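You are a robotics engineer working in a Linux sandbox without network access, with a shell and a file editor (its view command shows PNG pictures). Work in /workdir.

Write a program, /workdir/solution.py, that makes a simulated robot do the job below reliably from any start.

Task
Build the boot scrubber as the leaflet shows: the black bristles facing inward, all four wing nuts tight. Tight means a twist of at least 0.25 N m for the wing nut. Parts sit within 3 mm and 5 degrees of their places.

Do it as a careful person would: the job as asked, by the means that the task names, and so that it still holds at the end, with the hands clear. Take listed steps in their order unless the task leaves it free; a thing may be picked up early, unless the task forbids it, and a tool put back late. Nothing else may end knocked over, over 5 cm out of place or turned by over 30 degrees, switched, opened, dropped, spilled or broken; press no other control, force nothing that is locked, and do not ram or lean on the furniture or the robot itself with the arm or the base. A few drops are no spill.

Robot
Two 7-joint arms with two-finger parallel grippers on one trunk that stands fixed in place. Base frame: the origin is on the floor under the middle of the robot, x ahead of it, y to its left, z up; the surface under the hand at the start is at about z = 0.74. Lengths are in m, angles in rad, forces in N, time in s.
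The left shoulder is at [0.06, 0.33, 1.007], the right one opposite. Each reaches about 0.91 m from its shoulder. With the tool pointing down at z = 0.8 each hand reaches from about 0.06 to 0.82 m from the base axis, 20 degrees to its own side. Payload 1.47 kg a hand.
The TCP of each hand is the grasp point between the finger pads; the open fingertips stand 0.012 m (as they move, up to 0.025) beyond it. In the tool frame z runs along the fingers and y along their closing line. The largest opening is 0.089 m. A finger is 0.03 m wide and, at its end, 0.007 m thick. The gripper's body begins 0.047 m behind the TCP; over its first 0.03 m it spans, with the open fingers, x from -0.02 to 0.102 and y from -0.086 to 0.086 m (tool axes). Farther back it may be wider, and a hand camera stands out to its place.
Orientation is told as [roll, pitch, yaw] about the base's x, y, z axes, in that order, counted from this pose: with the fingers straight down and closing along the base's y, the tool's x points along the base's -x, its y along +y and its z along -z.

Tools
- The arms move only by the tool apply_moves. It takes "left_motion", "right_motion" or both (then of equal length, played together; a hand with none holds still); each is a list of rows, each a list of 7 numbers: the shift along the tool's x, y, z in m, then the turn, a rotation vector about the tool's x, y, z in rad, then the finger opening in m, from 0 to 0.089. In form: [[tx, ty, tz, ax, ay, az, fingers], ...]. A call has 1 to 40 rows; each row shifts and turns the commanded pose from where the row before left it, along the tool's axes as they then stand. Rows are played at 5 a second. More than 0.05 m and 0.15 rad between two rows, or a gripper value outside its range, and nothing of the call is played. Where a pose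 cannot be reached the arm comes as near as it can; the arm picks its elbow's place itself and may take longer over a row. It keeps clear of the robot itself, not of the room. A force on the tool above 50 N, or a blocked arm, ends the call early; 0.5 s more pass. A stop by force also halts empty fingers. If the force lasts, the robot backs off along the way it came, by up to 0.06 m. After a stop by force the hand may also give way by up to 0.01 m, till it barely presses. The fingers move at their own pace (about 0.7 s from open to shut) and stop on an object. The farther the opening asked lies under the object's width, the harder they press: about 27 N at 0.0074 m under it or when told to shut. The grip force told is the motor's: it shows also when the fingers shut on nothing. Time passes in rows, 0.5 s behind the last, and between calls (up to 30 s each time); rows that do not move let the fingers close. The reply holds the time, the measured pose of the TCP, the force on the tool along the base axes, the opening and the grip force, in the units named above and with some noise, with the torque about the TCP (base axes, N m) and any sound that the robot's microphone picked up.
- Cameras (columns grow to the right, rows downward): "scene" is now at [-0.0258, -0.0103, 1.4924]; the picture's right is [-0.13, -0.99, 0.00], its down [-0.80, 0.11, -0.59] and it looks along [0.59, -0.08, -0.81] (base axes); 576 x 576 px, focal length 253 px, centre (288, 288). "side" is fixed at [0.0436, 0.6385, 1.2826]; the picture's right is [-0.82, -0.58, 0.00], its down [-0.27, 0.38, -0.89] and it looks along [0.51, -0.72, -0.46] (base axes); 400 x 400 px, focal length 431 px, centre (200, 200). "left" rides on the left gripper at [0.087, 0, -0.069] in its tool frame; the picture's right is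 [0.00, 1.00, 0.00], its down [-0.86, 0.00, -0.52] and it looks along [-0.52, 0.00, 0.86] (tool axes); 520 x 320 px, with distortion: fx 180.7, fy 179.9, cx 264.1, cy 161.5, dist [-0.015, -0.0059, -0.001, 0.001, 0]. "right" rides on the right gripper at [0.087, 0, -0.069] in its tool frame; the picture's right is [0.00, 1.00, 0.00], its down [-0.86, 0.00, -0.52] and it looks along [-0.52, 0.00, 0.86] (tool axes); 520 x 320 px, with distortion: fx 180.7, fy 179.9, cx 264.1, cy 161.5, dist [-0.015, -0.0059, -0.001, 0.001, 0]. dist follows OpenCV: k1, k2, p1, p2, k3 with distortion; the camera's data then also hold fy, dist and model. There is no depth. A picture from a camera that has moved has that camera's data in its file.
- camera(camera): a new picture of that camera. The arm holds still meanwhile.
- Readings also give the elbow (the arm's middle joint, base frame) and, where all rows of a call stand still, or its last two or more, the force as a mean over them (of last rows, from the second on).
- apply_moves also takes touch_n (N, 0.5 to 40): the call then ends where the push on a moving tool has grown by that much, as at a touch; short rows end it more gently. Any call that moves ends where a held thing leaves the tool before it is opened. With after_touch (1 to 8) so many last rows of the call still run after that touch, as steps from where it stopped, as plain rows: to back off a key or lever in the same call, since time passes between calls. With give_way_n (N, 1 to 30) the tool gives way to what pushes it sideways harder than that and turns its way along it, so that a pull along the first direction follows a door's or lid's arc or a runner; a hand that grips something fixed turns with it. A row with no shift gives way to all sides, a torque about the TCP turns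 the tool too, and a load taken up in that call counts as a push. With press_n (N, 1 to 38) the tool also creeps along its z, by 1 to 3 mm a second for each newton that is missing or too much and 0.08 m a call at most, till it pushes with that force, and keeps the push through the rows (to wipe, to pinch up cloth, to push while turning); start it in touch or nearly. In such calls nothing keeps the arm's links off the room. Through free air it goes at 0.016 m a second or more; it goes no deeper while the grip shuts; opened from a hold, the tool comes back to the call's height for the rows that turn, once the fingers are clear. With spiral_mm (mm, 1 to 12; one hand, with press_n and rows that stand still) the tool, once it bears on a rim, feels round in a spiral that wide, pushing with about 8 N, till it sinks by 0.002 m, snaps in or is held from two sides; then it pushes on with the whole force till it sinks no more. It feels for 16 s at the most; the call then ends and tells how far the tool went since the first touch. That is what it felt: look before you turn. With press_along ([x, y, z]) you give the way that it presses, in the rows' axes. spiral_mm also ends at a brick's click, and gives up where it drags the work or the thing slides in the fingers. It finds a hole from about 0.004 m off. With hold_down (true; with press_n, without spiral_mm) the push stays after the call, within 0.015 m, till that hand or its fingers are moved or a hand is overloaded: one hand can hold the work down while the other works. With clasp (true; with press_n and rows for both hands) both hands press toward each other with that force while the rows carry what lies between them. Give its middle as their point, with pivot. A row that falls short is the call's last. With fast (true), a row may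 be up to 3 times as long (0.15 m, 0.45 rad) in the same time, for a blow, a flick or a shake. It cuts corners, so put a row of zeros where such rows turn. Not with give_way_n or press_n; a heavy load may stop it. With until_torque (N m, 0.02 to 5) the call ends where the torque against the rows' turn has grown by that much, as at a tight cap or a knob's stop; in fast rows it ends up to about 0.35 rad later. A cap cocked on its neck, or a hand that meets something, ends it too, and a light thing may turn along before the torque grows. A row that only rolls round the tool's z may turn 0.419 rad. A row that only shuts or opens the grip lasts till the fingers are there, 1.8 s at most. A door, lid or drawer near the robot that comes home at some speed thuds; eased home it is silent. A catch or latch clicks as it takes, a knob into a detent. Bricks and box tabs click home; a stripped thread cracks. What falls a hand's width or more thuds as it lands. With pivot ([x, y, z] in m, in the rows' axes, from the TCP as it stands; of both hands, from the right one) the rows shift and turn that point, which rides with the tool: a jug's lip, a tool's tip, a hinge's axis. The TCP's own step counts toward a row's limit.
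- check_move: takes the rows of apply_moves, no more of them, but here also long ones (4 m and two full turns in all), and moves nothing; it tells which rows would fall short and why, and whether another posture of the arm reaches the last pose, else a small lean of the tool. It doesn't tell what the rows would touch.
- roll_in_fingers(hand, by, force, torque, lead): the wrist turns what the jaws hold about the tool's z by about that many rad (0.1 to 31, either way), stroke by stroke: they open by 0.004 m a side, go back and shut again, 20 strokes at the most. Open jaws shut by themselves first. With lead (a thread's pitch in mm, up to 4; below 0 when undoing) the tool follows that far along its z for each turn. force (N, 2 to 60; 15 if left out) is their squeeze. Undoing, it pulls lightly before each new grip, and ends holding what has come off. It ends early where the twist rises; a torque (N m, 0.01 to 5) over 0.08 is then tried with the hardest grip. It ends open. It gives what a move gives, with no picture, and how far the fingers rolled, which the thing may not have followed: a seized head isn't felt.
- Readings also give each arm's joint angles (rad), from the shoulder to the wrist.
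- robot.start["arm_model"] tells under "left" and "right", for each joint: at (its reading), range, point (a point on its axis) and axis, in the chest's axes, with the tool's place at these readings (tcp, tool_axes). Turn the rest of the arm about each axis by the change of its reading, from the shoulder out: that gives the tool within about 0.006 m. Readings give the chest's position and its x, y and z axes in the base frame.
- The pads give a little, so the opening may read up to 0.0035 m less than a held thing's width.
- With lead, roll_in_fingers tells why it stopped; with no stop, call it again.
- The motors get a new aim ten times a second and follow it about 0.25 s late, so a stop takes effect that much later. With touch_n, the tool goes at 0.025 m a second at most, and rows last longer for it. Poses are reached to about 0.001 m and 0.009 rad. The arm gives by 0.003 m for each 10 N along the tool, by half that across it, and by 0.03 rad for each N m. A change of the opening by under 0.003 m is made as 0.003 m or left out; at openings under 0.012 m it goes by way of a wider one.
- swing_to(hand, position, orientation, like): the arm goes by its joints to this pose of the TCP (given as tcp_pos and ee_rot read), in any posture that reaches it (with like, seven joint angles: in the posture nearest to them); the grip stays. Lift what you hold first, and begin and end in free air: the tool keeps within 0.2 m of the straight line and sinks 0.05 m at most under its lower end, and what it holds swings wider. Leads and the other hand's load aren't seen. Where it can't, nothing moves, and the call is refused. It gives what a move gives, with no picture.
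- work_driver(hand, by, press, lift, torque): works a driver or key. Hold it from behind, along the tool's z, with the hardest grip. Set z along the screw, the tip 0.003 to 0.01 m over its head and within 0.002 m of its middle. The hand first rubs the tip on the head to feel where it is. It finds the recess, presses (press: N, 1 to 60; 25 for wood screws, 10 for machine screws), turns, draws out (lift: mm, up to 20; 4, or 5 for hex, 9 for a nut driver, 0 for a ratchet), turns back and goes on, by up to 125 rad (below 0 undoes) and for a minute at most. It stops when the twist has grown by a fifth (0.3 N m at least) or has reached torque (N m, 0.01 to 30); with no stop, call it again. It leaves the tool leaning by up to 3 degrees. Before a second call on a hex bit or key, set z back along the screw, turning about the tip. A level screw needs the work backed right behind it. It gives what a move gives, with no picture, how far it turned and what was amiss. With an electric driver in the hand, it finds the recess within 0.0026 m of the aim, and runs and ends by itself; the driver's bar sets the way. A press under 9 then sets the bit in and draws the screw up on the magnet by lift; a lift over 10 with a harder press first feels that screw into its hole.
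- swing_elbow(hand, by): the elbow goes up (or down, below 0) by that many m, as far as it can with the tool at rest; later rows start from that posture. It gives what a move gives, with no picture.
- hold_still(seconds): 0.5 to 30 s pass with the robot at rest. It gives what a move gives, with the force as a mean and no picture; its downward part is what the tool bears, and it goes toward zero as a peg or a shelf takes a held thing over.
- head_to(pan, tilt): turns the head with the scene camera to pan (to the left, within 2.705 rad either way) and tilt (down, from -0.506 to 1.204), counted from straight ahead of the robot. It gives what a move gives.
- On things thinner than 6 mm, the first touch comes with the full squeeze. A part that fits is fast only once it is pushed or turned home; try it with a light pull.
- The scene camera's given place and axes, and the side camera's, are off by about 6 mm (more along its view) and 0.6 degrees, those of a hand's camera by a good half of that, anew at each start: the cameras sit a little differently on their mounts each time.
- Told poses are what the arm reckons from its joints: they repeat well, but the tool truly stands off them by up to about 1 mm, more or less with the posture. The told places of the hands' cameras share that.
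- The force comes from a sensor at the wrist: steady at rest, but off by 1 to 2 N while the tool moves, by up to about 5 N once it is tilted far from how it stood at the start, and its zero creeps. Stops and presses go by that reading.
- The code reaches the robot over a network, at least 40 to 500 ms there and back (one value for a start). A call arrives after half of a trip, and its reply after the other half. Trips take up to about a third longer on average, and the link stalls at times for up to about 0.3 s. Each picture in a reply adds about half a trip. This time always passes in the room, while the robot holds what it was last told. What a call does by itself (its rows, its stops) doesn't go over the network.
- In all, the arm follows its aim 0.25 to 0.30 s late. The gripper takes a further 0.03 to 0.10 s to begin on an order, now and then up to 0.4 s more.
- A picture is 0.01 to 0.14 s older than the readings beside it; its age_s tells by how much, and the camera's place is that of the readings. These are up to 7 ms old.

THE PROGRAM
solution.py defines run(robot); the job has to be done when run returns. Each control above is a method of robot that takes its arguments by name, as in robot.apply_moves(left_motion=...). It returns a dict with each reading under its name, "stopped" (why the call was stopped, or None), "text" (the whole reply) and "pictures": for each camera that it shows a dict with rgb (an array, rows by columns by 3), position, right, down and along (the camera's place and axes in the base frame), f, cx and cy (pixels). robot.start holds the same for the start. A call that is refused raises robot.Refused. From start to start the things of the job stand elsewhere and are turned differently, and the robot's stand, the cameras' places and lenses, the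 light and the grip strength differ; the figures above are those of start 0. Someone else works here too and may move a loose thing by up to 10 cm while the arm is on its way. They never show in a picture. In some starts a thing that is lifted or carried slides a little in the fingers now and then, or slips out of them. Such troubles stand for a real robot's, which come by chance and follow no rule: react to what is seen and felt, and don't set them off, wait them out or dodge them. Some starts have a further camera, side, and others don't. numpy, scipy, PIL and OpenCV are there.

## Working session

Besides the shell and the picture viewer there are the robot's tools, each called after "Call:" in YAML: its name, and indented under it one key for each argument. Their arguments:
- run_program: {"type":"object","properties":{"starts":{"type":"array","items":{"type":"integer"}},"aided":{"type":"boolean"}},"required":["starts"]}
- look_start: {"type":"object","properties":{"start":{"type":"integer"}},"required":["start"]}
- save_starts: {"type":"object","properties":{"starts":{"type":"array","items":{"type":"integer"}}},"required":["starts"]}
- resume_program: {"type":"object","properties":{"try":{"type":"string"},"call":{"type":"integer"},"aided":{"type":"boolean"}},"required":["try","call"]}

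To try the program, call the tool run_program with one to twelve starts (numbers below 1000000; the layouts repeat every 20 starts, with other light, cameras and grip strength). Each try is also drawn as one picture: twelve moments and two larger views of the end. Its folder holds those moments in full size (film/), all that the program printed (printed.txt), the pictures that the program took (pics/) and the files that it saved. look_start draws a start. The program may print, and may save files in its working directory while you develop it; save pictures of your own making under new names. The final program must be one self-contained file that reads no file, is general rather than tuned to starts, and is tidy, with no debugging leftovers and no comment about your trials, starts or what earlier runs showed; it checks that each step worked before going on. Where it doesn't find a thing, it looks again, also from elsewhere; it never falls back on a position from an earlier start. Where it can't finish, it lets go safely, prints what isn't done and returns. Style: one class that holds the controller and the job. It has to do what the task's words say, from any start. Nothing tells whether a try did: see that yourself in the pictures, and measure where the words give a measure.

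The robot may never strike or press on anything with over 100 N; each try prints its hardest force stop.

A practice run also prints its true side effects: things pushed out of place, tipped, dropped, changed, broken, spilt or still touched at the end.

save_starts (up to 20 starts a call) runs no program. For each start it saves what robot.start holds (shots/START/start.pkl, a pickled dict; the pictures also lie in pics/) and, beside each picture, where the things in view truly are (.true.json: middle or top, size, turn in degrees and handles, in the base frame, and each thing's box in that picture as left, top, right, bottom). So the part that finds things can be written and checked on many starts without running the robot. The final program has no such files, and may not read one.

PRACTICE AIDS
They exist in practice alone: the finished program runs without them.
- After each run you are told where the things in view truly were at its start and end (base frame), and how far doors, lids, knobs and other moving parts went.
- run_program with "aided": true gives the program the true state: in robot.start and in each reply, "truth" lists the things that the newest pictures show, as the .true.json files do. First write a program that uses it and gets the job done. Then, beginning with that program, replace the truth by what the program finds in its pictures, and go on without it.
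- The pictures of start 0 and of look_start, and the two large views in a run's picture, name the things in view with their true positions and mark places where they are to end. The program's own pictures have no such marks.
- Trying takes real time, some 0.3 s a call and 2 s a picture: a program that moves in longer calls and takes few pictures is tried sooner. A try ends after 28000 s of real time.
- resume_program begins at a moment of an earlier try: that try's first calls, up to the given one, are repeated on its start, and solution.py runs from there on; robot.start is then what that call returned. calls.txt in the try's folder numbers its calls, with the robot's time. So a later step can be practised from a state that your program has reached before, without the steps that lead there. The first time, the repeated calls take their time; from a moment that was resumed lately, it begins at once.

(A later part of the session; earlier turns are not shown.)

```bash
cd /workdir/dev; cat src/40_plan.py; cat devtail.py; cat t_x.py
```

```text
# ---------------------------------------------------------------- planning

BOTH_WAYS = (0, np.pi)
FLIP = pose(axes=HAND_DOWN)
MEETING = (0.38, 0, 0.96)           # where one hand passes a part to the other
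TOPS = {"frame": 0.012, "peg board": 0.008, "rest": 0.004}      # where other things can stand on these
THREAD = 0.008                      # how far a nut runs down its stud, from the first turn to the side brush
SPANNER, CLEAR = 0.022, 0.052       # openings at which the fingers push a nut's wings round, and pass them by
TIGHT = 0.45                        # the twist that a nut is pulled to, in N m
# Per kind, in the order of the leaflet. seats: the poses in the frame's axes by which each place can be taken.
# entry: how far above its seat a part first meets the frame; home: from where on it is guided and may be let go.
# anchor: the point to hold it by; offsets: other places along it. tips: how far the fingertips stay above its foot.
# spare, slack: the extra opening to take it and to let it go. axes: those of its own that the fingers can close
# along, the one for mounting first. landings: tilts in degrees from which it falls upright, or a step nearer to that.
PARTS = {
    "sole brush": Record(
        seats=[[flat(0, y, 0.012, yaw) for yaw in BOTH_WAYS] for y in (-0.031, 0.031)], entry=0.020, home=0.011,
        anchor=(0, 0, 0.014), offsets=(0, 0.02, -0.02, 0.04, -0.04), tips=(0.021, 0.003), spare=0.024, slack=0.008,
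        axes=(1, 2), landings=(0, 25, 45, 90, 125)),
    "mud bar": Record(
        seats=[[flat(-0.110, 0, 0.012, yaw + np.pi / 2) for yaw in BOTH_WAYS]], entry=0.027, home=0.019,
        anchor=(0, 0, 0.0225), offsets=(0, 0.018, -0.018, 0.036, -0.036), tips=(0.017, 0.026), spare=0.026,
        slack=0.008, axes=(1, 2), landings=(0,)),
    "side brush": Record(
        seats=[[flat(0, -0.105, 0.052)], [flat(0, 0.105, 0.052, np.pi)]], entry=0.056, home=0.028,
        anchor=(0, 0.01, 0.02), offsets=(0, 0.02, -0.02, 0.068, -0.068), tips=(0.006, 0.016, 0.028), spare=0.026,
        slack=0.014, axes=(1, 2), landings=(0, 15, 30)),
    "wing nut": Record(
        seats=[[flat(x, y, 0.092 + THREAD, yaw) for yaw in np.arange(12) * np.pi / 6]
               for x in (-0.065, 0.065) for y in (-0.105, 0.105)], entry=0.008, home=0.004,
        anchor=(0, 0, 0.015), offsets=(0,), tips=(0.004, 0.007, 0.010), spare=0.014, slack=0.013,
        axes=(0, 1), landings=(0, 15, 30, 90)),
}


def middle_of(thing):
    return carry(thing.place, SHAPES[thing.kind].middle)


def right_way_up(kind, place):
    """The mud bar and the side brush are the same upside down."""
    if kind in ("mud bar", "side brush") and place[2, 2] < 0:
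        return place @ pose((0, 0, SHAPES[kind].size[2]), np.diag([-1.0, 1.0, -1.0]))
    return place


def arm_terms(hand, tool):
    """The wrist's place as seen from the shoulder, the tool's lean and yaw, and the twist of the last joint."""
    wrist = carry(tool, -0.247 * UP) - (0.06, 0.33 * SIDE[hand], 1.007)
    heading, lean = np.arctan2(wrist[1], wrist[0]), swing(-UP, tool[:3, 2])
    ahead = spin(-lean) @ -tool[:3, 0]
    twist = (SIDE[hand] * (np.arctan2(ahead[1], ahead[0]) - heading) + 0.15) % (2 * np.pi) - 0.15
    return Record(radius=np.hypot(*wrist[:2]), limit=np.sqrt(max(0.642 ** 2 - wrist[2] ** 2, 0)) + 0.076,
                  outward=unit(wrist * (1, 1, 0)), lean=lean, twist=twist, yaw=heading + SIDE[hand] * twist)


def upright_tool(hand, point, twist):
    """The tool pointing down at a point, with that twist of the last joint."""
    yaw = np.arctan2(point[1] - 0.33 * SIDE[hand], point[0] - 0.06) + SIDE[hand] * twist
    return pose(point, spin(UP * yaw) @ HAND_DOWN)


def strain(hand, tool):
    """How awkward a pose is for the arm; infinite where it is out of reach or would straighten the wrist."""
    arm = arm_terms(hand, tool)
    if not (0.24 < arm.radius < arm.limit and 0.1 < arm.twist < 5.9 and arm.outward[0] > 0.2
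            and tool[:3, 2] @ arm.outward < 0.3 + 2 * max(arm.radius - 0.5, 0)):
        return np.inf
    return (40 * max(arm.radius - arm.limit + 0.025, 0) + 3 * max(abs(arm.twist - 3) - 2.5, 0)
            + 2 * np.linalg.norm(arm.lean) + 3 * max(-SIDE[hand] * tool[1, 3], 0))


def within_reach(hand, tool):
    arm = arm_terms(hand, tool)
    return shifted(tool, arm.outward * (np.clip(arm.radius, 0.25, arm.limit + 0.003) - arm.radius))


def route(hand, start, goal, step=0.045, turn=0.14):
    """Poses from start to goal that set off and arrive gently and keep the last joint within its range."""
    one, two = arm_terms(hand, start), arm_terms(hand, goal)
    angle = abs(two.yaw - one.yaw) + np.linalg.norm(two.lean - one.lean)
    count = int(np.pi / 2 * max(gap(start, goal)[0] / step, angle / turn)) + 1
    return [pose(start[:3, 3] * (1 - s) + goal[:3, 3] * s,
                 spin(one.lean * (1 - s) + two.lean * s) @ spin(UP * (one.yaw * (1 - s) + two.yaw * s)) @ HAND_DOWN)
            for s in (1 - np.cos(np.pi * np.arange(1, count + 1) / count)) / 2]


def rows_through(start, poses, width, longest=(0.048, 0.145)):
    """Rows that lead the tool through the poses; a step that is too long for one row is split."""
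    rows = []
    for a, b in zip([start, *poses], poses):
        count = int(np.divide(gap(a, b), longest).max()) + 1
        step = inverse(a) @ b
        turn = Rotation.from_matrix(step[:3, :3]).as_rotvec() / count
        rows += [[*(step[:3, 3] / count @ spin(turn * k)).tolist(), *turn.tolist(), float(np.clip(width, 0, 0.089))]
                 for k in range(count)]
    return rows


def cloud_of(things):
    return np.vstack([carry(thing.place, SHAPES[thing.kind].cloud) for thing in things]).astype(np.float32)


def room_for(solids, place, cloud, floor=True):
    """How far the solids, put at that place, keep from the cloud's points and the bench; 0.03 at most."""
    local = carry(inverse(place).astype(np.float32), cloud)
    room = 0.03
    for solid in solids:
        low, high = solid.corners.min(0) - room, solid.corners.max(0) + room
        near = local[(local[:, 2] > low[2]) & (local[:, 2] < high[2])]
        near = near[np.all((near > low) & (near < high), 1)]
        room = min(room, -depth_in(solid, near).max(initial=-1))
        if floor:
            room = min(room, carry(place, solid.corners)[:, 2].min() - TABLE)
    return room


def crowding(tool, width, cloud):
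    """The cost of having the hand at a pose: none with room to spare, infinite where it would run into something."""
    solids = hand_solids(round(width * 1000))
    fingers, body = room_for(solids[:4], tool, cloud, False), room_for(solids[4:], tool, cloud)
    if fingers < -0.002 or body < 0.001:
        return np.inf
    return 400 * max(0.005 - fingers, 0) + 150 * max(0.015 - body, 0)


def roomiest(options, width, cloud):
    """The cheapest option once the crowding at its last pose is counted in, or None."""
    best = Record(cost=np.inf)
    for option in sorted(options, key=lambda option: option.cost)[:80]:
        if option.cost >= best.cost:
            break
        option.cost += crowding(option.poses[-1], width, cloud) / 2
        best = min(best, option, key=lambda option: option.cost)
    return best if best.cost < np.inf else None


def approaches(thing):
    """Ways to bring the hand to a thing: its pose at the point of the pinch, the thing's axis it closes along, a cost."""
    part, place = PARTS[thing.kind], thing.place
    leans, slides = (0, 0.2, -0.2, 0.4, -0.4), (0,)
    if tilt(place) > 0.5 and 0 in part.axes:
        leans, slides = (*leans, 0.6, -0.6), (0, 0.007, -0.007)
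    for axis, flip, lean, offset, slide in itertools.product(part.axes, (1, -1), leans, part.offsets, slides):
        own = place[:3, axis] * flip
        for closing in [own] * int(abs(own[2]) < 0.72) + [unit(own * (1, 1, 0))] * int(0.08 < abs(own[2]) < 0.45):
            approach = spin(closing * lean) @ unit(closing * closing[2] - UP)
            base = pose(carry(place, np.add(part.anchor, (offset, 0, 0))),
                        np.c_[np.cross(closing, approach), closing, approach])
            yield base @ pose((slide, 0, 0)), axis, 45 * abs(offset) + 60 * abs(slide) + abs(lean) + 0.3 * (closing is not own)


def grasps(thing):
    """The ways to take a thing: the tool's pose, the thing's pose in the shut hand, its width there, and a cost."""
    part, place = PARTS[thing.kind], thing.place
    cloud = carry(place, SHAPES[thing.kind].cloud)
    for base, axis, cost in approaches(thing):
        local = carry(inverse(base), cloud)
        window = local[abs(local[:, 0]) < 0.015]
        corner = 0.013 * abs(base[2, 0]) + (np.ptp(window[:, 1]) / 2 + 0.01) * abs(base[2, 1])
        room = base[2, 3] - carry(base, window)[:, 2].min() - corner
        for rank, tips in enumerate(part.tips):
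            tips = np.clip(room - 0.008, 0.001, tips) if tilt(place) > 0.3 and not rank else tips
            depth = (room - tips) / -base[2, 2]
            pinched = window[window[:, 2] < depth - 0.002, 1]
            width = np.ptp(pinched) if len(pinched) > 3 else 0
            if not 0.003 < width < 0.075 or axis == 0 and depth < 0.003:
                continue
            shut = nudged(base, np.array([0, (pinched.min() + pinched.max()) / 2, depth - fingertip(width), 0, 0, 0]))
            tip = pose((0, 0, fingertip(width)))
            for askew, spare in itertools.product((0, 0.18, -0.18), (part.spare, part.spare / 2)):
                yield Record(tool=shut @ tip @ pose(axes=spin((askew, 0, 0))) @ pose((0, 0, -0.006 * bool(askew)))
                             @ inverse(tip), hold=inverse(shut) @ place, width=width, axis=axis, low=tips < 0.002,
                             opening=min(width + spare, 0.089),
                             cost=cost + 0.7 * rank + 8 * abs(askew) + 0.6 * (spare < part.spare))


# ======== development logging
import pickle as _pk, time as _tm, traceback as _tb
np.set_printoptions(precision=4, suppress=True, linewidth=200)
_LOG = open('log.txt', 'w', buffering=1); _REC = []; _S = Record(depth=0, n=0, pics=0, truth={}, t=0)
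def _say(*a): print(f'{_S.n:4d} p{_S.pics:3d} {_S.t:6.0f}', ' ' * _S.depth, *a, file=_LOG)
def _short(x):
    if isinstance(x, np.ndarray) and x.shape == (4, 4): return f'<{x[0,3]:.4f} {x[1,3]:.4f} {x[2,3]:.4f} y{np.degrees(np.arctan2(x[1,0],x[0,0])):.1f} t{np.degrees(tilt(x)):.1f}>'
    if isinstance(x, Record):
        if hasattr(x, 'grasp'): g = x.grasp; return f'plan({x.hand} c{x.cost:.1f} seat{getattr(x,"seat","-")} ax{g.axis} w{g.width:.3f} op{g.opening:.3f} gc{g.cost:.1f} {_short(g.tool)} tw{arm_terms(x.hand,g.tool).twist:.1f} -> {_short(x.poses[-1])} tw{arm_terms(x.hand,x.poses[-1]).twist:.1f})'
        if hasattr(x, 'kind'): return x.kind + _short(x.place)
        if hasattr(x, 'rgb'): return 'view'
    if isinstance(x, (list, tuple)): return '[' + ' '.join(_short(i) for i in x[:6]) + ']'
    if isinstance(x, dict): return ''
    if isinstance(x, float): return f'{x:.4f}'
    return str(x)
class _Proxy:
    def __init__(self, robot): self._r = robot; self.start = robot.start; self.Refused = robot.Refused
    def __getattr__(self, name):
        f = getattr(self._r, name)
        def g(**k):
            _S.n += 1
            try: r = f(**k)
            except self.Refused as e: _say('REFUSED', name, e); _REC.append((name, k, str(e))); raise
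            _S.t = r.get('t', _S.t); c = {a: b for a, b in r.items() if a != 'pictures'}
            c['pictures'] = {a: {**b, 'rgb': None} for a, b in (r.get('pictures') or {}).items()}; c['text'] = c.get('text', '')[:400]
            _S.pics += len(c['pictures']); _REC.append((name, k, c))
            if r.get('stopped'): _say('STOP', r['stopped'][:150], {a: b for a, b in k.items() if 'motion' not in a})
            if name == 'check_move' and 'short' in r['text']: _say('CHECK', r['text'][:200].replace('\n', ' '))
            for line in r.get('text', '').split('\n'):
                if 'sound' in line.lower() or 'heard' in line.lower(): _say('SOUND', line[:150])
            if r.get('truth'): _S.truth = r['truth']
            return r
        return g
_CASED = ('measure_hold', 'track_frame', 'track', 'recognise', 'measure_frame', 'mount', 'tighten', 'insert', 'plan_detour'); _CASES = []
def _lean(x):
    if isinstance(x, Record):
        if hasattr(x, 'rgb'): return Record(pic=x.pic, name=x.name, tool=x.screens[0][1] if x.screens else None, width=x.width)
        return Record(**{q: _lean(w) for q, w in vars(x).items()})
    if isinstance(x, (list, tuple)): return [_lean(i) for i in x]
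    if isinstance(x, dict): return {q: _lean(w) for q, w in x.items()}
    return x.copy() if isinstance(x, np.ndarray) else x
_look = Scrubber.look
def _l(self, camera):
    v = _look(self, camera); v.pic = _S.pics; v.width = self.width(camera) if camera in SIDE else 0; return v
Scrubber.look = _l
def _wrap(name):
    f = getattr(Scrubber, name)
    def g(self, *a, **k):
        if name in _HEAD: _say('>', name, *map(_short, a))
        _S.depth += 1; t0 = _tm.process_time()
        if name in _CASED: case = dict(name=name, n=_S.n, args=_lean(a), things=_lean(self.things), corr=_lean(self.corrections), read={q: w for q, w in self.readings.items() if q not in ('pictures', 'text', 'truth', 'arm_model')}, bench=self.bench, truth=_S.truth); _CASES.append(case)
        try: r = f(self, *a, **k)
        finally: _S.depth -= 1
        extra = ''
        if name in _CASED: case.update(result=_lean(r), after=_lean(a))
        for x in a:
            if isinstance(x, Record) and hasattr(x, 'kind'):
                extra += ' ' + _short(x) + (' hold' + _short(FLIP @ x.hold) if getattr(x, 'hold', None) is not None else '')
                c = [o for o in _S.truth if o['name'] == x.kind]
                if c and name in ('inspect', 'track', 'measure_hold'):
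                    o = min(c, key=lambda o: np.linalg.norm(middle_of(x) - o['centre'])); extra += f' ERR{((middle_of(x) - o["centre"]) * 1e3).round(1)} tt{o["tilt"]}'
        if name in ('survey', 'spot'): extra = ' '.join(_short(t) for t in self.things) if name == 'survey' else _short(self.things[-1:])
        if name in ('track_frame', 'measure_frame'): extra = _short(self.frame) + (str(self.corrections[a[0]]) if name == 'measure_frame' else '')
        _say(name, '=', _short(r), extra, f'cpu{_tm.process_time() - t0:.1f}')
        return r
    setattr(Scrubber, name, g)
_HEAD = ('mount', 'pick', 'insert', 'relay', 'tighten', 'pass_on')
for _n in ('survey', 'measure_frame', 'recognise', 'inspect', 'track', 'measure_hold', 'track_frame', 'plan_mounting', 'plan_detour', 'fasten', 'carry_to', 'seat_of', 'spot', 'lower', 'twist_felt', 'set_down') + _HEAD:
    if hasattr(Scrubber, _n): _wrap(_n)
_fit = fit_edges
def fit_edges(*a, **k):
    r = _fit(*a, **k); _S.sup = getattr(_S, 'sup', []) + [round(float(r[1]), 2)]; return r
_say0 = _say
def _say(*a):
    sup = getattr(_S, 'sup', []); _S.sup = []; _say0(*a, *(['sup', sup[:8], len(sup)] if sup else []))
_play = Scrubber.play
def _p(self, hand, rows, **o):
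    r = _play(self, hand, rows, **o)
    if o: _say('  play', len(rows), o, 'z%.4f' % self.tool(hand)[2, 3], 'w%.4f' % self.width(hand), 'F', self.readings[hand + '_force'], 'T', self.readings[hand + '_wrist_torque'], 'tw%.2f' % arm_terms(hand, self.tool(hand)).twist)
    return r
Scrubber.play = _p
def run(robot):
    job = Scrubber(_Proxy(robot))
    try: _TEST(job) if '_TEST' in globals() else job.work()
    except Exception: _say(_tb.format_exc()); print(_tb.format_exc()[-600:])
    _say('END', [(t.kind, t.seat) for t in job.things if t.seat is not None])
    if not globals().get('_REPLAY'): _pk.dump(({**robot.start, 'pictures': None}, _REC, _CASES), open('rec.pkl', 'wb'))
from cases import *
import time
run='012_start0'; data=load(run)
c=[c for c in data[2] if c['name']=='mount' and c['args'][0]=='mud bar'][0]
job,_=restore(run,data,c); job.take_turn=lambda h:None
for t in job.things: t.hand=None
for kind in ('mud bar','side brush','sole brush'):
  for roll in (90,-90,180):
    if roll==180 and kind!='sole brush': continue
    for x,y,yaw in ((0.45,0.33,0.3),(0.33,0.1,1.5),(0.5,-0.3,2.4)):
        job.things=[t for t in job.things if t.seat is not None or t.kind in('frame','leaflet')]
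        if kind=='sole brush': job.things=[t for t in job.things if t.seat is None]
        att=spin((np.radians(roll),0,0)); t=job.add_thing(kind,flat(x,y,TABLE-(SHAPES[kind].corners@att[2]).min(),yaw)@pose(axes=att))
        t0=time.time(); p=job.plan_mounting(t) or job.plan_detour(t)
        print(kind,roll,x,y,p and (p.hand,round(p.cost,1),'ax',p.grasp.axis,sh(p.grasp.tool),sh(FLIP@p.grasp.hold),sh(p.poses[-1]@p.grasp.hold),p.onward and sh(FLIP@p.onward.hold)),round(time.time()-t0,1))
```

```bash
cd /workdir/dev; sed -n 1,380p src/50_job.py
```

```text
# ---------------------------------------------------------------- the controller and the job

class Scrubber:
    def __init__(self, robot):
        self.robot = robot
        self.readings = dict(robot.start)
        self.rng = np.random.default_rng(0)
        self.corrections = {name: np.zeros(6) for name in ("scene", "left", "right")}
        self.bench = self.frame = None
        self.things = []                # everything believed to be on the bench; seat is set once a part is mounted
        self.frame_sure = False
        self.parked = set()
        self.misses = []                # tool poses at which a grasp came to nothing

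    # ------------------------------------------------------------ moving

    def call(self, control, **arguments):
        reply = getattr(self.robot, control)(**arguments)
        self.readings.update(reply)
        return reply

    def tool(self, hand):
        axes = Rotation.from_euler("xyz", self.readings[hand + "_ee_rot"]).as_matrix() @ HAND_DOWN
        return pose(self.readings[hand + "_tcp_pos"], axes)

    def width(self, hand):
        return self.readings[hand + "_width"]

    def play(self, hand, rows, **options):
        """Plays the rows; gives the reason if they were cut short."""
        self.parked.discard(hand)
        for first in range(0, len(rows), 40):
            stopped = self.call("apply_moves", **{hand + "_motion": rows[first:first + 40]}, **options)["stopped"]
            if stopped:
                return stopped
        return None

    def follow(self, hand, poses, opening, **options):
        return self.play(hand, rows_through(self.tool(hand), [*poses, poses[-1]], opening), **options)

    def glide(self, hand, goal, opening, step=0.02, **options):
        return self.follow(hand, route(hand, self.tool(hand), goal, step, 0.1), opening, **options)

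    def settle(self, hand, goal, opening):
        """Works off what is left between the tool and the goal."""
        for _ in range(2):
            distance, angle = gap(self.tool(hand), goal)
            if distance < 0.001 and angle < 0.011 or self.glide(hand, goal, opening):
                return

    def fingers(self, hand, opening):
        self.play(hand, [[0, 0, 0, 0, 0, 0, float(np.clip(opening, 0, 0.089))]])

    def can_follow(self, hand, goals):
        """Whether the arm can pass through these poses."""
        self.take_turn(hand)
        poses = [self.tool(hand)]
        for goal in goals:
            *way, last = route(hand, poses[-1], goal, 0.35, 1.2)
            poses += [*(within_reach(hand, point) for point in way), last]
        rows = rows_through(poses[0], poses[1:], self.width(hand), np.inf)
        try:
            return "short" not in self.robot.check_move(**{hand + "_motion": rows})["text"]
        except self.robot.Refused:
            return False

    def cloud(self, without=None):
        return cloud_of([thing for thing in self.things if thing is not without])

    def travel(self, hand, goal, opening, held=None):
        """Goes up, across and down to the goal, high enough to clear everything with the hand and what it holds."""
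        start, cloud = self.tool(hand), self.cloud(held) if self.things else np.zeros((0, 3))
        solids = hand_solids(round(1000 * (self.width(hand) if held else max(opening, self.width(hand)))))

        def room(tool):
            loads = [shifted(tool @ held.hold, -UP * sag) for sag in (0, 0.02)] if held else []
            return min(room_for(solids, tool, cloud[::2]), 1, *(room_for(SHAPES[held.kind].hull, q, cloud) for q in loads))

        for height in np.arange(min(start[2, 3], goal[2, 3]), 1.16, 0.012):
            over = [within_reach(hand, shifted(end, UP * max(height - end[2, 3], 0))) for end in (start, goal)]
            if all(room(within_reach(hand, tool)) > 0.016 for tool in [over[0], *route(hand, *over, 0.04, 0.4)]):
                break
        poses = [start]
        for corner in (*over, goal):
            if max(gap(poses[-1], corner)) > 0.0005:
                *way, last = route(hand, poses[-1], corner, 0.035 if held else 0.045, 0.13)
                poses += [*(within_reach(hand, tool) for tool in way), last]
        return self.follow(hand, poses[1:] or [goal], opening)

    def park(self, hand):
        if hand not in self.parked:
            self.travel(hand, upright_tool(hand, (0.24, 0.48 * SIDE[hand], 1.05), 0.9), 0.06)
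            self.parked.add(hand)

    def take_turn(self, hand):
        self.park(OTHER[hand])

    # ------------------------------------------------------------ seeing

    def look(self, camera):
        view = make_view(camera, self.robot.camera(camera=camera)["pictures"][camera], self.corrections[camera])
        if camera in SIDE:
            mask_hand(view, self.tool(camera), self.width(camera))
        return view

    def look_at_bench(self, tilt_down=0.95):
        for hand in sorted(SIDE, key=lambda hand: -SIDE[hand] * self.tool(hand)[1, 3]):
            self.park(hand)
        self.call("head_to", pan=0.0, tilt=tilt_down)
        return self.look("scene")

    def look_from(self, hand, point, twist=None):
        """A picture with the hand as near above the point as reach and room allow."""
        now, cloud = arm_terms(hand, self.tool(hand)).twist, self.cloud()
        twists = sorted(np.arange(0.4, 5.7, 0.4), key=lambda t: abs(t - (now if twist is None else twist)))
        for rise, twist in itertools.product(np.arange(0, 0.25, 0.03), twists[:5]):
            tool = within_reach(hand, upright_tool(hand, point + UP * rise, twist))
            if room_for(hand_solids(70), tool, cloud) > 0.02:
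                break
        self.take_turn(hand)
        self.travel(hand, tool, 0.07)
        return self.look(hand)

    def look_round(self, hand, point, height, count=2):
        """Pictures of a point from several sides."""
        now = arm_terms(hand, self.tool(hand)).twist
        far = within_reach(hand, upright_tool(hand, point + UP * height, now))
        first = 0.6 if np.linalg.norm(far[:2, 3] - point[:2]) > 0.03 else np.clip(now, 0.6, 5.4)
        views = []
        for k in range(count):
            twist = first + (1.4 if first < 3 else -1.4) * k
            aside = upright_tool(hand, point, twist)[:3, 1] * 0.03 * (-1) ** k
            views.append(self.look_from(hand, point + aside + UP * height, twist))
        return views

    def floors_near(self, point, others, loose):
        """Heights at which something near that point could rest."""
        tops = [thing.place[2, 3] + TOPS[thing.kind] for thing in others if thing.kind in TOPS
                and np.linalg.norm(cloud_of([thing])[:, :2] - point[:2], axis=1).min() < 0.05]
        if loose and others:
            cloud = cloud_of(others)
            near = cloud[(np.linalg.norm(cloud[:, :2] - point[:2], axis=1) < 0.09) & (cloud[:, 2] < TABLE + 0.11), 2]
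            tops += [*self.rng.choice(near, 6)] if len(near) else []
        return np.array([TABLE] * max(len(tops), 1) + tops)

    def add_thing(self, kind, place):
        self.things.append(Record(kind=kind, place=right_way_up(kind, place), seat=None, hand=None, hold=None))
        return self.things[-1]

    def loose(self, kind):
        return [thing for thing in self.things if thing.kind == kind and thing.seat is None]

    def forget(self, things):
        self.things = [thing for thing in self.things if not any(thing is other for other in things)]

    def spot(self, views, kinds, loose=False):
        """Notes where things of these kinds seem to be, the most convincing first."""
        kinds = list(kinds)
        while kinds:
            finds = {kind: locate(views, kind, np.array([0.55, 0, TABLE + 0.02]), 0.9, self.bench, self.things,
                                  self.rng, [TABLE + 0.004 * (kind == "mud bar")], loose) for kind in dict.fromkeys(kinds)}
            finds = {kind: find for kind, find in finds.items() if find and find.quality > 0.5}
            if not finds:
                return
            kind = max(finds, key=lambda kind: finds[kind].quality)
            self.add_thing(kind, finds[kind].place)
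            kinds.remove(kind)

    def measure_frame(self, hand, known):
        """Measures the frame from several sides, and with it how the hand's camera sits on its mount."""
        middle = middle_of(self.frame) * (1, 1, 0)
        stops = [(0.5, -0.09, 0.06, 0.93), (1.8, -0.02, -0.09, 0.98), (3.1, 0.0, 0.0, 0.91), (4.4, -0.08, -0.03, 0.91),
                 (5.6, -0.03, 0.09, 0.99)]
        views = [self.look_from(hand, middle + (x, y * SIDE[hand], z), twist) for twist, x, y, z in stops]
        guesses, spread = [self.frame.place], [0.002, 0.002, 0.0004, 0.001, 0.001, 0.005]
        if not known:
            others = [thing for thing in self.things if thing is not self.frame and thing.seat is None]
            find = locate(views, "frame", middle + UP * TABLE, 0.25, self.bench, others, self.rng, [TABLE])
            if not find:
                return False
            guesses, spread = [find.place, find.place @ flat(-0.0252, 0, 0, np.pi)], [0.01, 0.01, *spread[2:5], 0.05]
        fits = [fit_edges(views, SHAPES["frame"], guess, spread, (12, 8, 5, 3, 2, 1.5), self.loose_brushes(),
                          (self.corrections[hand], [0.004, 0.004, 0.006, 0.008, 0.008, 0.008])) for guess in guesses]
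        place, support, correction = max(fits, key=lambda fit: fit[1])
        if support < 0.6:
            return False
        self.move_frame(place)
        self.corrections[hand], self.frame_sure = correction, True
        return True

    def loose_brushes(self):
        return [thing for thing in self.things if "brush" in thing.kind]

    def move_frame(self, place):
        for thing in self.things:
            if thing.seat is not None:
                thing.place = place @ inverse(self.frame.place) @ thing.place
        self.frame.place = place

    def survey(self):
        """Finds the bench and all that is on it, and sets the three cameras right by the frame."""
        for tilt_down in (0.95, 0.85, 1.05):
            view = self.look_at_bench(tilt_down)
            self.bench, self.things = find_bench(view), []
            if not self.bench:
                continue
            self.spot([view], ["leaflet"])
            self.spot([view], ["frame"])
            self.frame = next(iter(self.loose("frame")), None)
            if self.frame and self.measure_frame("left", False) and self.measure_frame("right", True):
                break
        else:
            raise RuntimeError("the frame was not found")
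        view = self.look_at_bench(tilt_down)
        self.corrections["scene"] = fit_edges([view], SHAPES["frame"], self.frame.place, np.zeros(6), (12, 8, 5, 3, 1.5),
                                              mount=(np.zeros(6), [0.006, 0.006, 0.012, 0.012, 0.012, 0.012]))[2]
        self.bench, self.things = find_bench(view) or self.bench, [self.frame]
        for kinds in (["leaflet"], ["sole brush", "side brush"] * 2, ["peg board"], ["rest"]):
            self.spot([view], kinds)
        for rest in self.loose("rest"):
            self.add_thing("mud bar", shifted(rest.place, UP * 0.004))
        self.spot([view], ["wing nut"] * 4)

    def recognise(self, views, thing, radius, guesses):
        """The pose in which the close views show the thing, within that radius of its believed place, if they do."""
        kind, model, near = thing.kind, SHAPES[thing.kind], middle_of(thing)
        others = [other for other in self.things if other is not thing]
        screens = [other for other in others if other.kind not in ("leaflet", "wing nut")]
        step = model.size[0] / 40 + 0.002

        def fitted(guess, loose):
            spread = [step, step, 0.002 + 0.003 * loose, 0.15 * loose, 0.15 * loose, 0.1]
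            place, support, _ = fit_edges(views, model, guess, spread, (7, 4, 2.5, 1.5), screens)
            away = np.linalg.norm(carry(place, model.middle) - near)
            return Record(kind=kind, place=place, support=support, merit=support - 0.07 * loose - 1.5 * away)

        fits, tried = [fitted(guess, tilt(guess) > 0.02) for guess in guesses], []
        fits = [fit for fit in fits if fit.support > 0.6]
        for _ in range(3):
            finds = [(locate(views, kind, near, radius, self.bench, others + tried, self.rng,
                             self.floors_near(near, others, loose), loose), loose) for loose in (False, True)]
            fresh = [fitted(find.place, loose) for find, loose in finds if find and find.quality > 0.4]
            best = max(fits + fresh, key=lambda fit: fit.merit, default=None)
            if best and best.support > 0.5:
                slid = [fitted(best.place @ pose((x, 0, 0)), tilt(best.place) > 0.02) for x in (-1.5 * step, 1.5 * step)]
                return right_way_up(kind, max([best, *slid], key=lambda fit: fit.merit + 0.02 * (fit is best)).place)
            if not fresh:
                break
            tried.append(max(fresh, key=lambda fit: fit.merit))
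        return None

    def nearer_hand(self, point):
        return min(SIDE, key=lambda hand: np.hypot(point[0] - 0.06, point[1] - 0.33 * SIDE[hand]))

    def inspect(self, thing, hand=None):
        """Looks closely where the thing should be, and round it. Tells whether it is there, and notes how it lies."""
        hand = hand or self.nearer_hand(middle_of(thing))
        if self.look_for(thing, hand, 0.05):
            return True
        return self.look_for(thing, hand, 0.16) and self.look_for(thing, self.nearer_hand(middle_of(thing)), 0.04)

    def look_for(self, thing, hand, radius):
        point, length = middle_of(thing), SHAPES[thing.kind].size[0]
        views = self.look_round(hand, point, 0.02 + 0.6 * radius + 0.35 * length)
        guesses = [thing.place]
        for other in self.loose("peg board") + self.loose("rest"):
            if np.linalg.norm(middle_of(other) - point) < 0.17:
                self.track(other, views, 0.02)
        if np.linalg.norm(point - middle_of(self.frame)) < 0.17:
            self.frame_sure = self.track_frame(views)
            seats = [self.frame.place @ local for seat in self.free_seats(thing.kind) for local in PARTS[thing.kind].seats[seat]]
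            guesses += [seat for seat in seats if gap(seat, thing.place)[0] < 0.04 and gap(seat, thing.place)[1] < 1.6]
        place = self.recognise(views, thing, radius + length / 3, guesses)
        if place is not None:
            thing.place = place
            self.forget([other for other in self.loose(thing.kind) if other is not thing
                         and np.linalg.norm(middle_of(other) - middle_of(thing)) < 0.02])
        return place is not None

    def overviews(self):
        """Ever more thorough looks over the whole bench."""
        yield [self.look_at_bench()]
        for hand in SIDE:
            for x, y in itertools.product((0.35, 0.58), (0.05, 0.28, 0.5)):
                yield self.look_round(hand, np.array([x, y * SIDE[hand], TABLE]), 0.24)

    def find(self, kind, latest):
        """A loose part of that kind, seen from close by: the one that was handled last, if it is still about."""
        if latest:
            if self.inspect(latest, latest.hand):
                return latest
            self.forget([latest])
            self.spot([self.look_at_bench()], [kind], loose=True)
        overviews = self.overviews()
        while True:
            while self.loose(kind):
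                plans = [(self.plan_mounting(thing, False), thing) for thing in self.loose(kind)]
                plan, thing = min(plans, key=lambda pair: pair[0].cost if pair[0] else np.inf)
                if self.inspect(thing, plan and plan.hand):
                    return thing
                self.forget([thing])
            views = next(overviews, None)
            if not views:
                raise RuntimeError(f"no loose {kind} was found")
            self.spot(views, [kind] * (len(self.free_seats(kind)) + 1), loose=True)

    def track(self, thing, views, limit=0.008):
        """Follows small shifts of a lying thing in new pictures. Tells whether it is still there."""
        level = np.abs(thing.place[2, :3])
        spread = np.r_[0.003 * (1 - level) + 0.0003, 0.05 * level + 0.003]
        screens = [other for other in self.things if other is not thing and other.kind not in ("leaflet", "wing nut")]
        place, support, _ = fit_edges(views, SHAPES[thing.kind], thing.place, spread, (900 * limit, 7, 3, 1.5), screens)
        if support < 0.5 or gap(place, thing.place)[0] > limit:
            return False
        thing.place = place
        return True

    def measure_hold(self, hand, thing, view):
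        """Measures how the thing sits in the fingers, where it may have slid or swung. Tells whether it is seen there."""
        if abs(self.width(hand) - thing.width) > 0.004:
            return False
        tool, model = self.tool(hand), SHAPES[thing.kind]
        held, closing = tool @ thing.hold, np.abs(thing.hold[1, :3])
        pinch = tool @ pose((0, 0, fingertip(thing.width) - 0.008))

        def merit(fit):
            return fit[1] - 3 * gap(fit[0], held)[0]

        steady = np.r_[0.0002 + 0.003 * np.abs(held[2, :3]), np.full(3, 0.002)]
        fits = [fit_edges([view], model, shifted(held, -UP * sag), steady, (8, 4, 2.5, 1.5))[:2]
                for sag in (0, 0.006, 0.012, 0.019, -0.005)]
        if max(fits, key=merit)[1] < 0.75:
            free = np.r_[0.003 - 0.0027 * closing, 0.004 + 0.04 * closing]
            for shift, sag, swung in itertools.product((0, 0.008, -0.008, 0.02, -0.02), (0, 0.009, 0.02),
                                                       (0, 0.1, -0.1, 0.25, -0.25)):
                guess = pinch @ pose((shift, 0, sag), spin((0, swung, 0))) @ inverse(pinch) @ held
                place, support, _ = fit_edges([view], model, guess, free, (10, 5, 2.5, 1.5))
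                fits.append((place, support - 0.15))
        place, support = max(fits, key=merit)
        if support < 0.45:
            return False
        thing.place, thing.hold = place, inverse(tool) @ place
        return True

    def track_frame(self, views):
        """Follows small shifts of the frame in new pictures. Tells whether it is still there."""
        screens, best = [thing for thing in self.things if thing.kind in PARTS], (None, 0)
        for x, y, yaw in sorted(itertools.product((0, 0.008, -0.008), (0, 0.008, -0.008), (0, 0.05, -0.05)), key=np.count_nonzero):
            fit = fit_edges(views, SHAPES["frame"], self.frame.place @ flat(x, y, 0, yaw), [0.002, 0.002, 0, 0, 0, 0.006],
                            (6, 3, 1.5), screens)
            best = max(best, fit, key=lambda fit: fit[1])
            if best[1] > 0.68:
                break
        if best[1] > 0.5:
            self.move_frame(best[0])
        return best[1] > 0.5

    # ------------------------------------------------------------ choosing grasps

    def free_seats(self, kind):
        taken = [thing.seat for thing in self.things if thing.kind == kind]
        return [seat for seat in range(len(PARTS[kind].seats)) if seat not in taken]

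    def cheapest(self, thing, follow_up, check=True):
        """The cheapest grasp together with what follow_up makes of it: a record with a cost and poses, or None."""
        cloud, sequels, best = self.cloud(thing), {}, Record(cost=np.inf)
        cloud = cloud[np.linalg.norm(cloud - middle_of(thing), axis=1) < 0.35]
        options = [(grasp.cost + strain(hand, grasp.tool), hand, grasp) for grasp in grasps(thing) for hand in SIDE]
        for cost, hand, grasp in sorted(options, key=lambda option: option[0]):
            key = hand, grasp.hold.tobytes()
            if cost >= best.cost or sequels.get(key, True) is None:
                continue
            cost += crowding(grasp.tool, grasp.opening, cloud)
            cost += sum(1.5 for miss in self.misses if np.all(np.less(gap(miss, grasp.tool), (0.0025, 0.1))))
            if cost < best.cost and key not in sequels:
                sequels[key] = follow_up(hand, grasp)
            if cost < best.cost and sequels[key] and cost + sequels[key].cost < best.cost and (
                    not check or self.can_follow(hand, [grasp.tool, *sequels[key].poses])):
                best = Record(**{**vars(sequels[key]), "cost": cost + sequels[key].cost}, hand=hand, grasp=grasp)
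        return best if best.cost < np.inf else None
```

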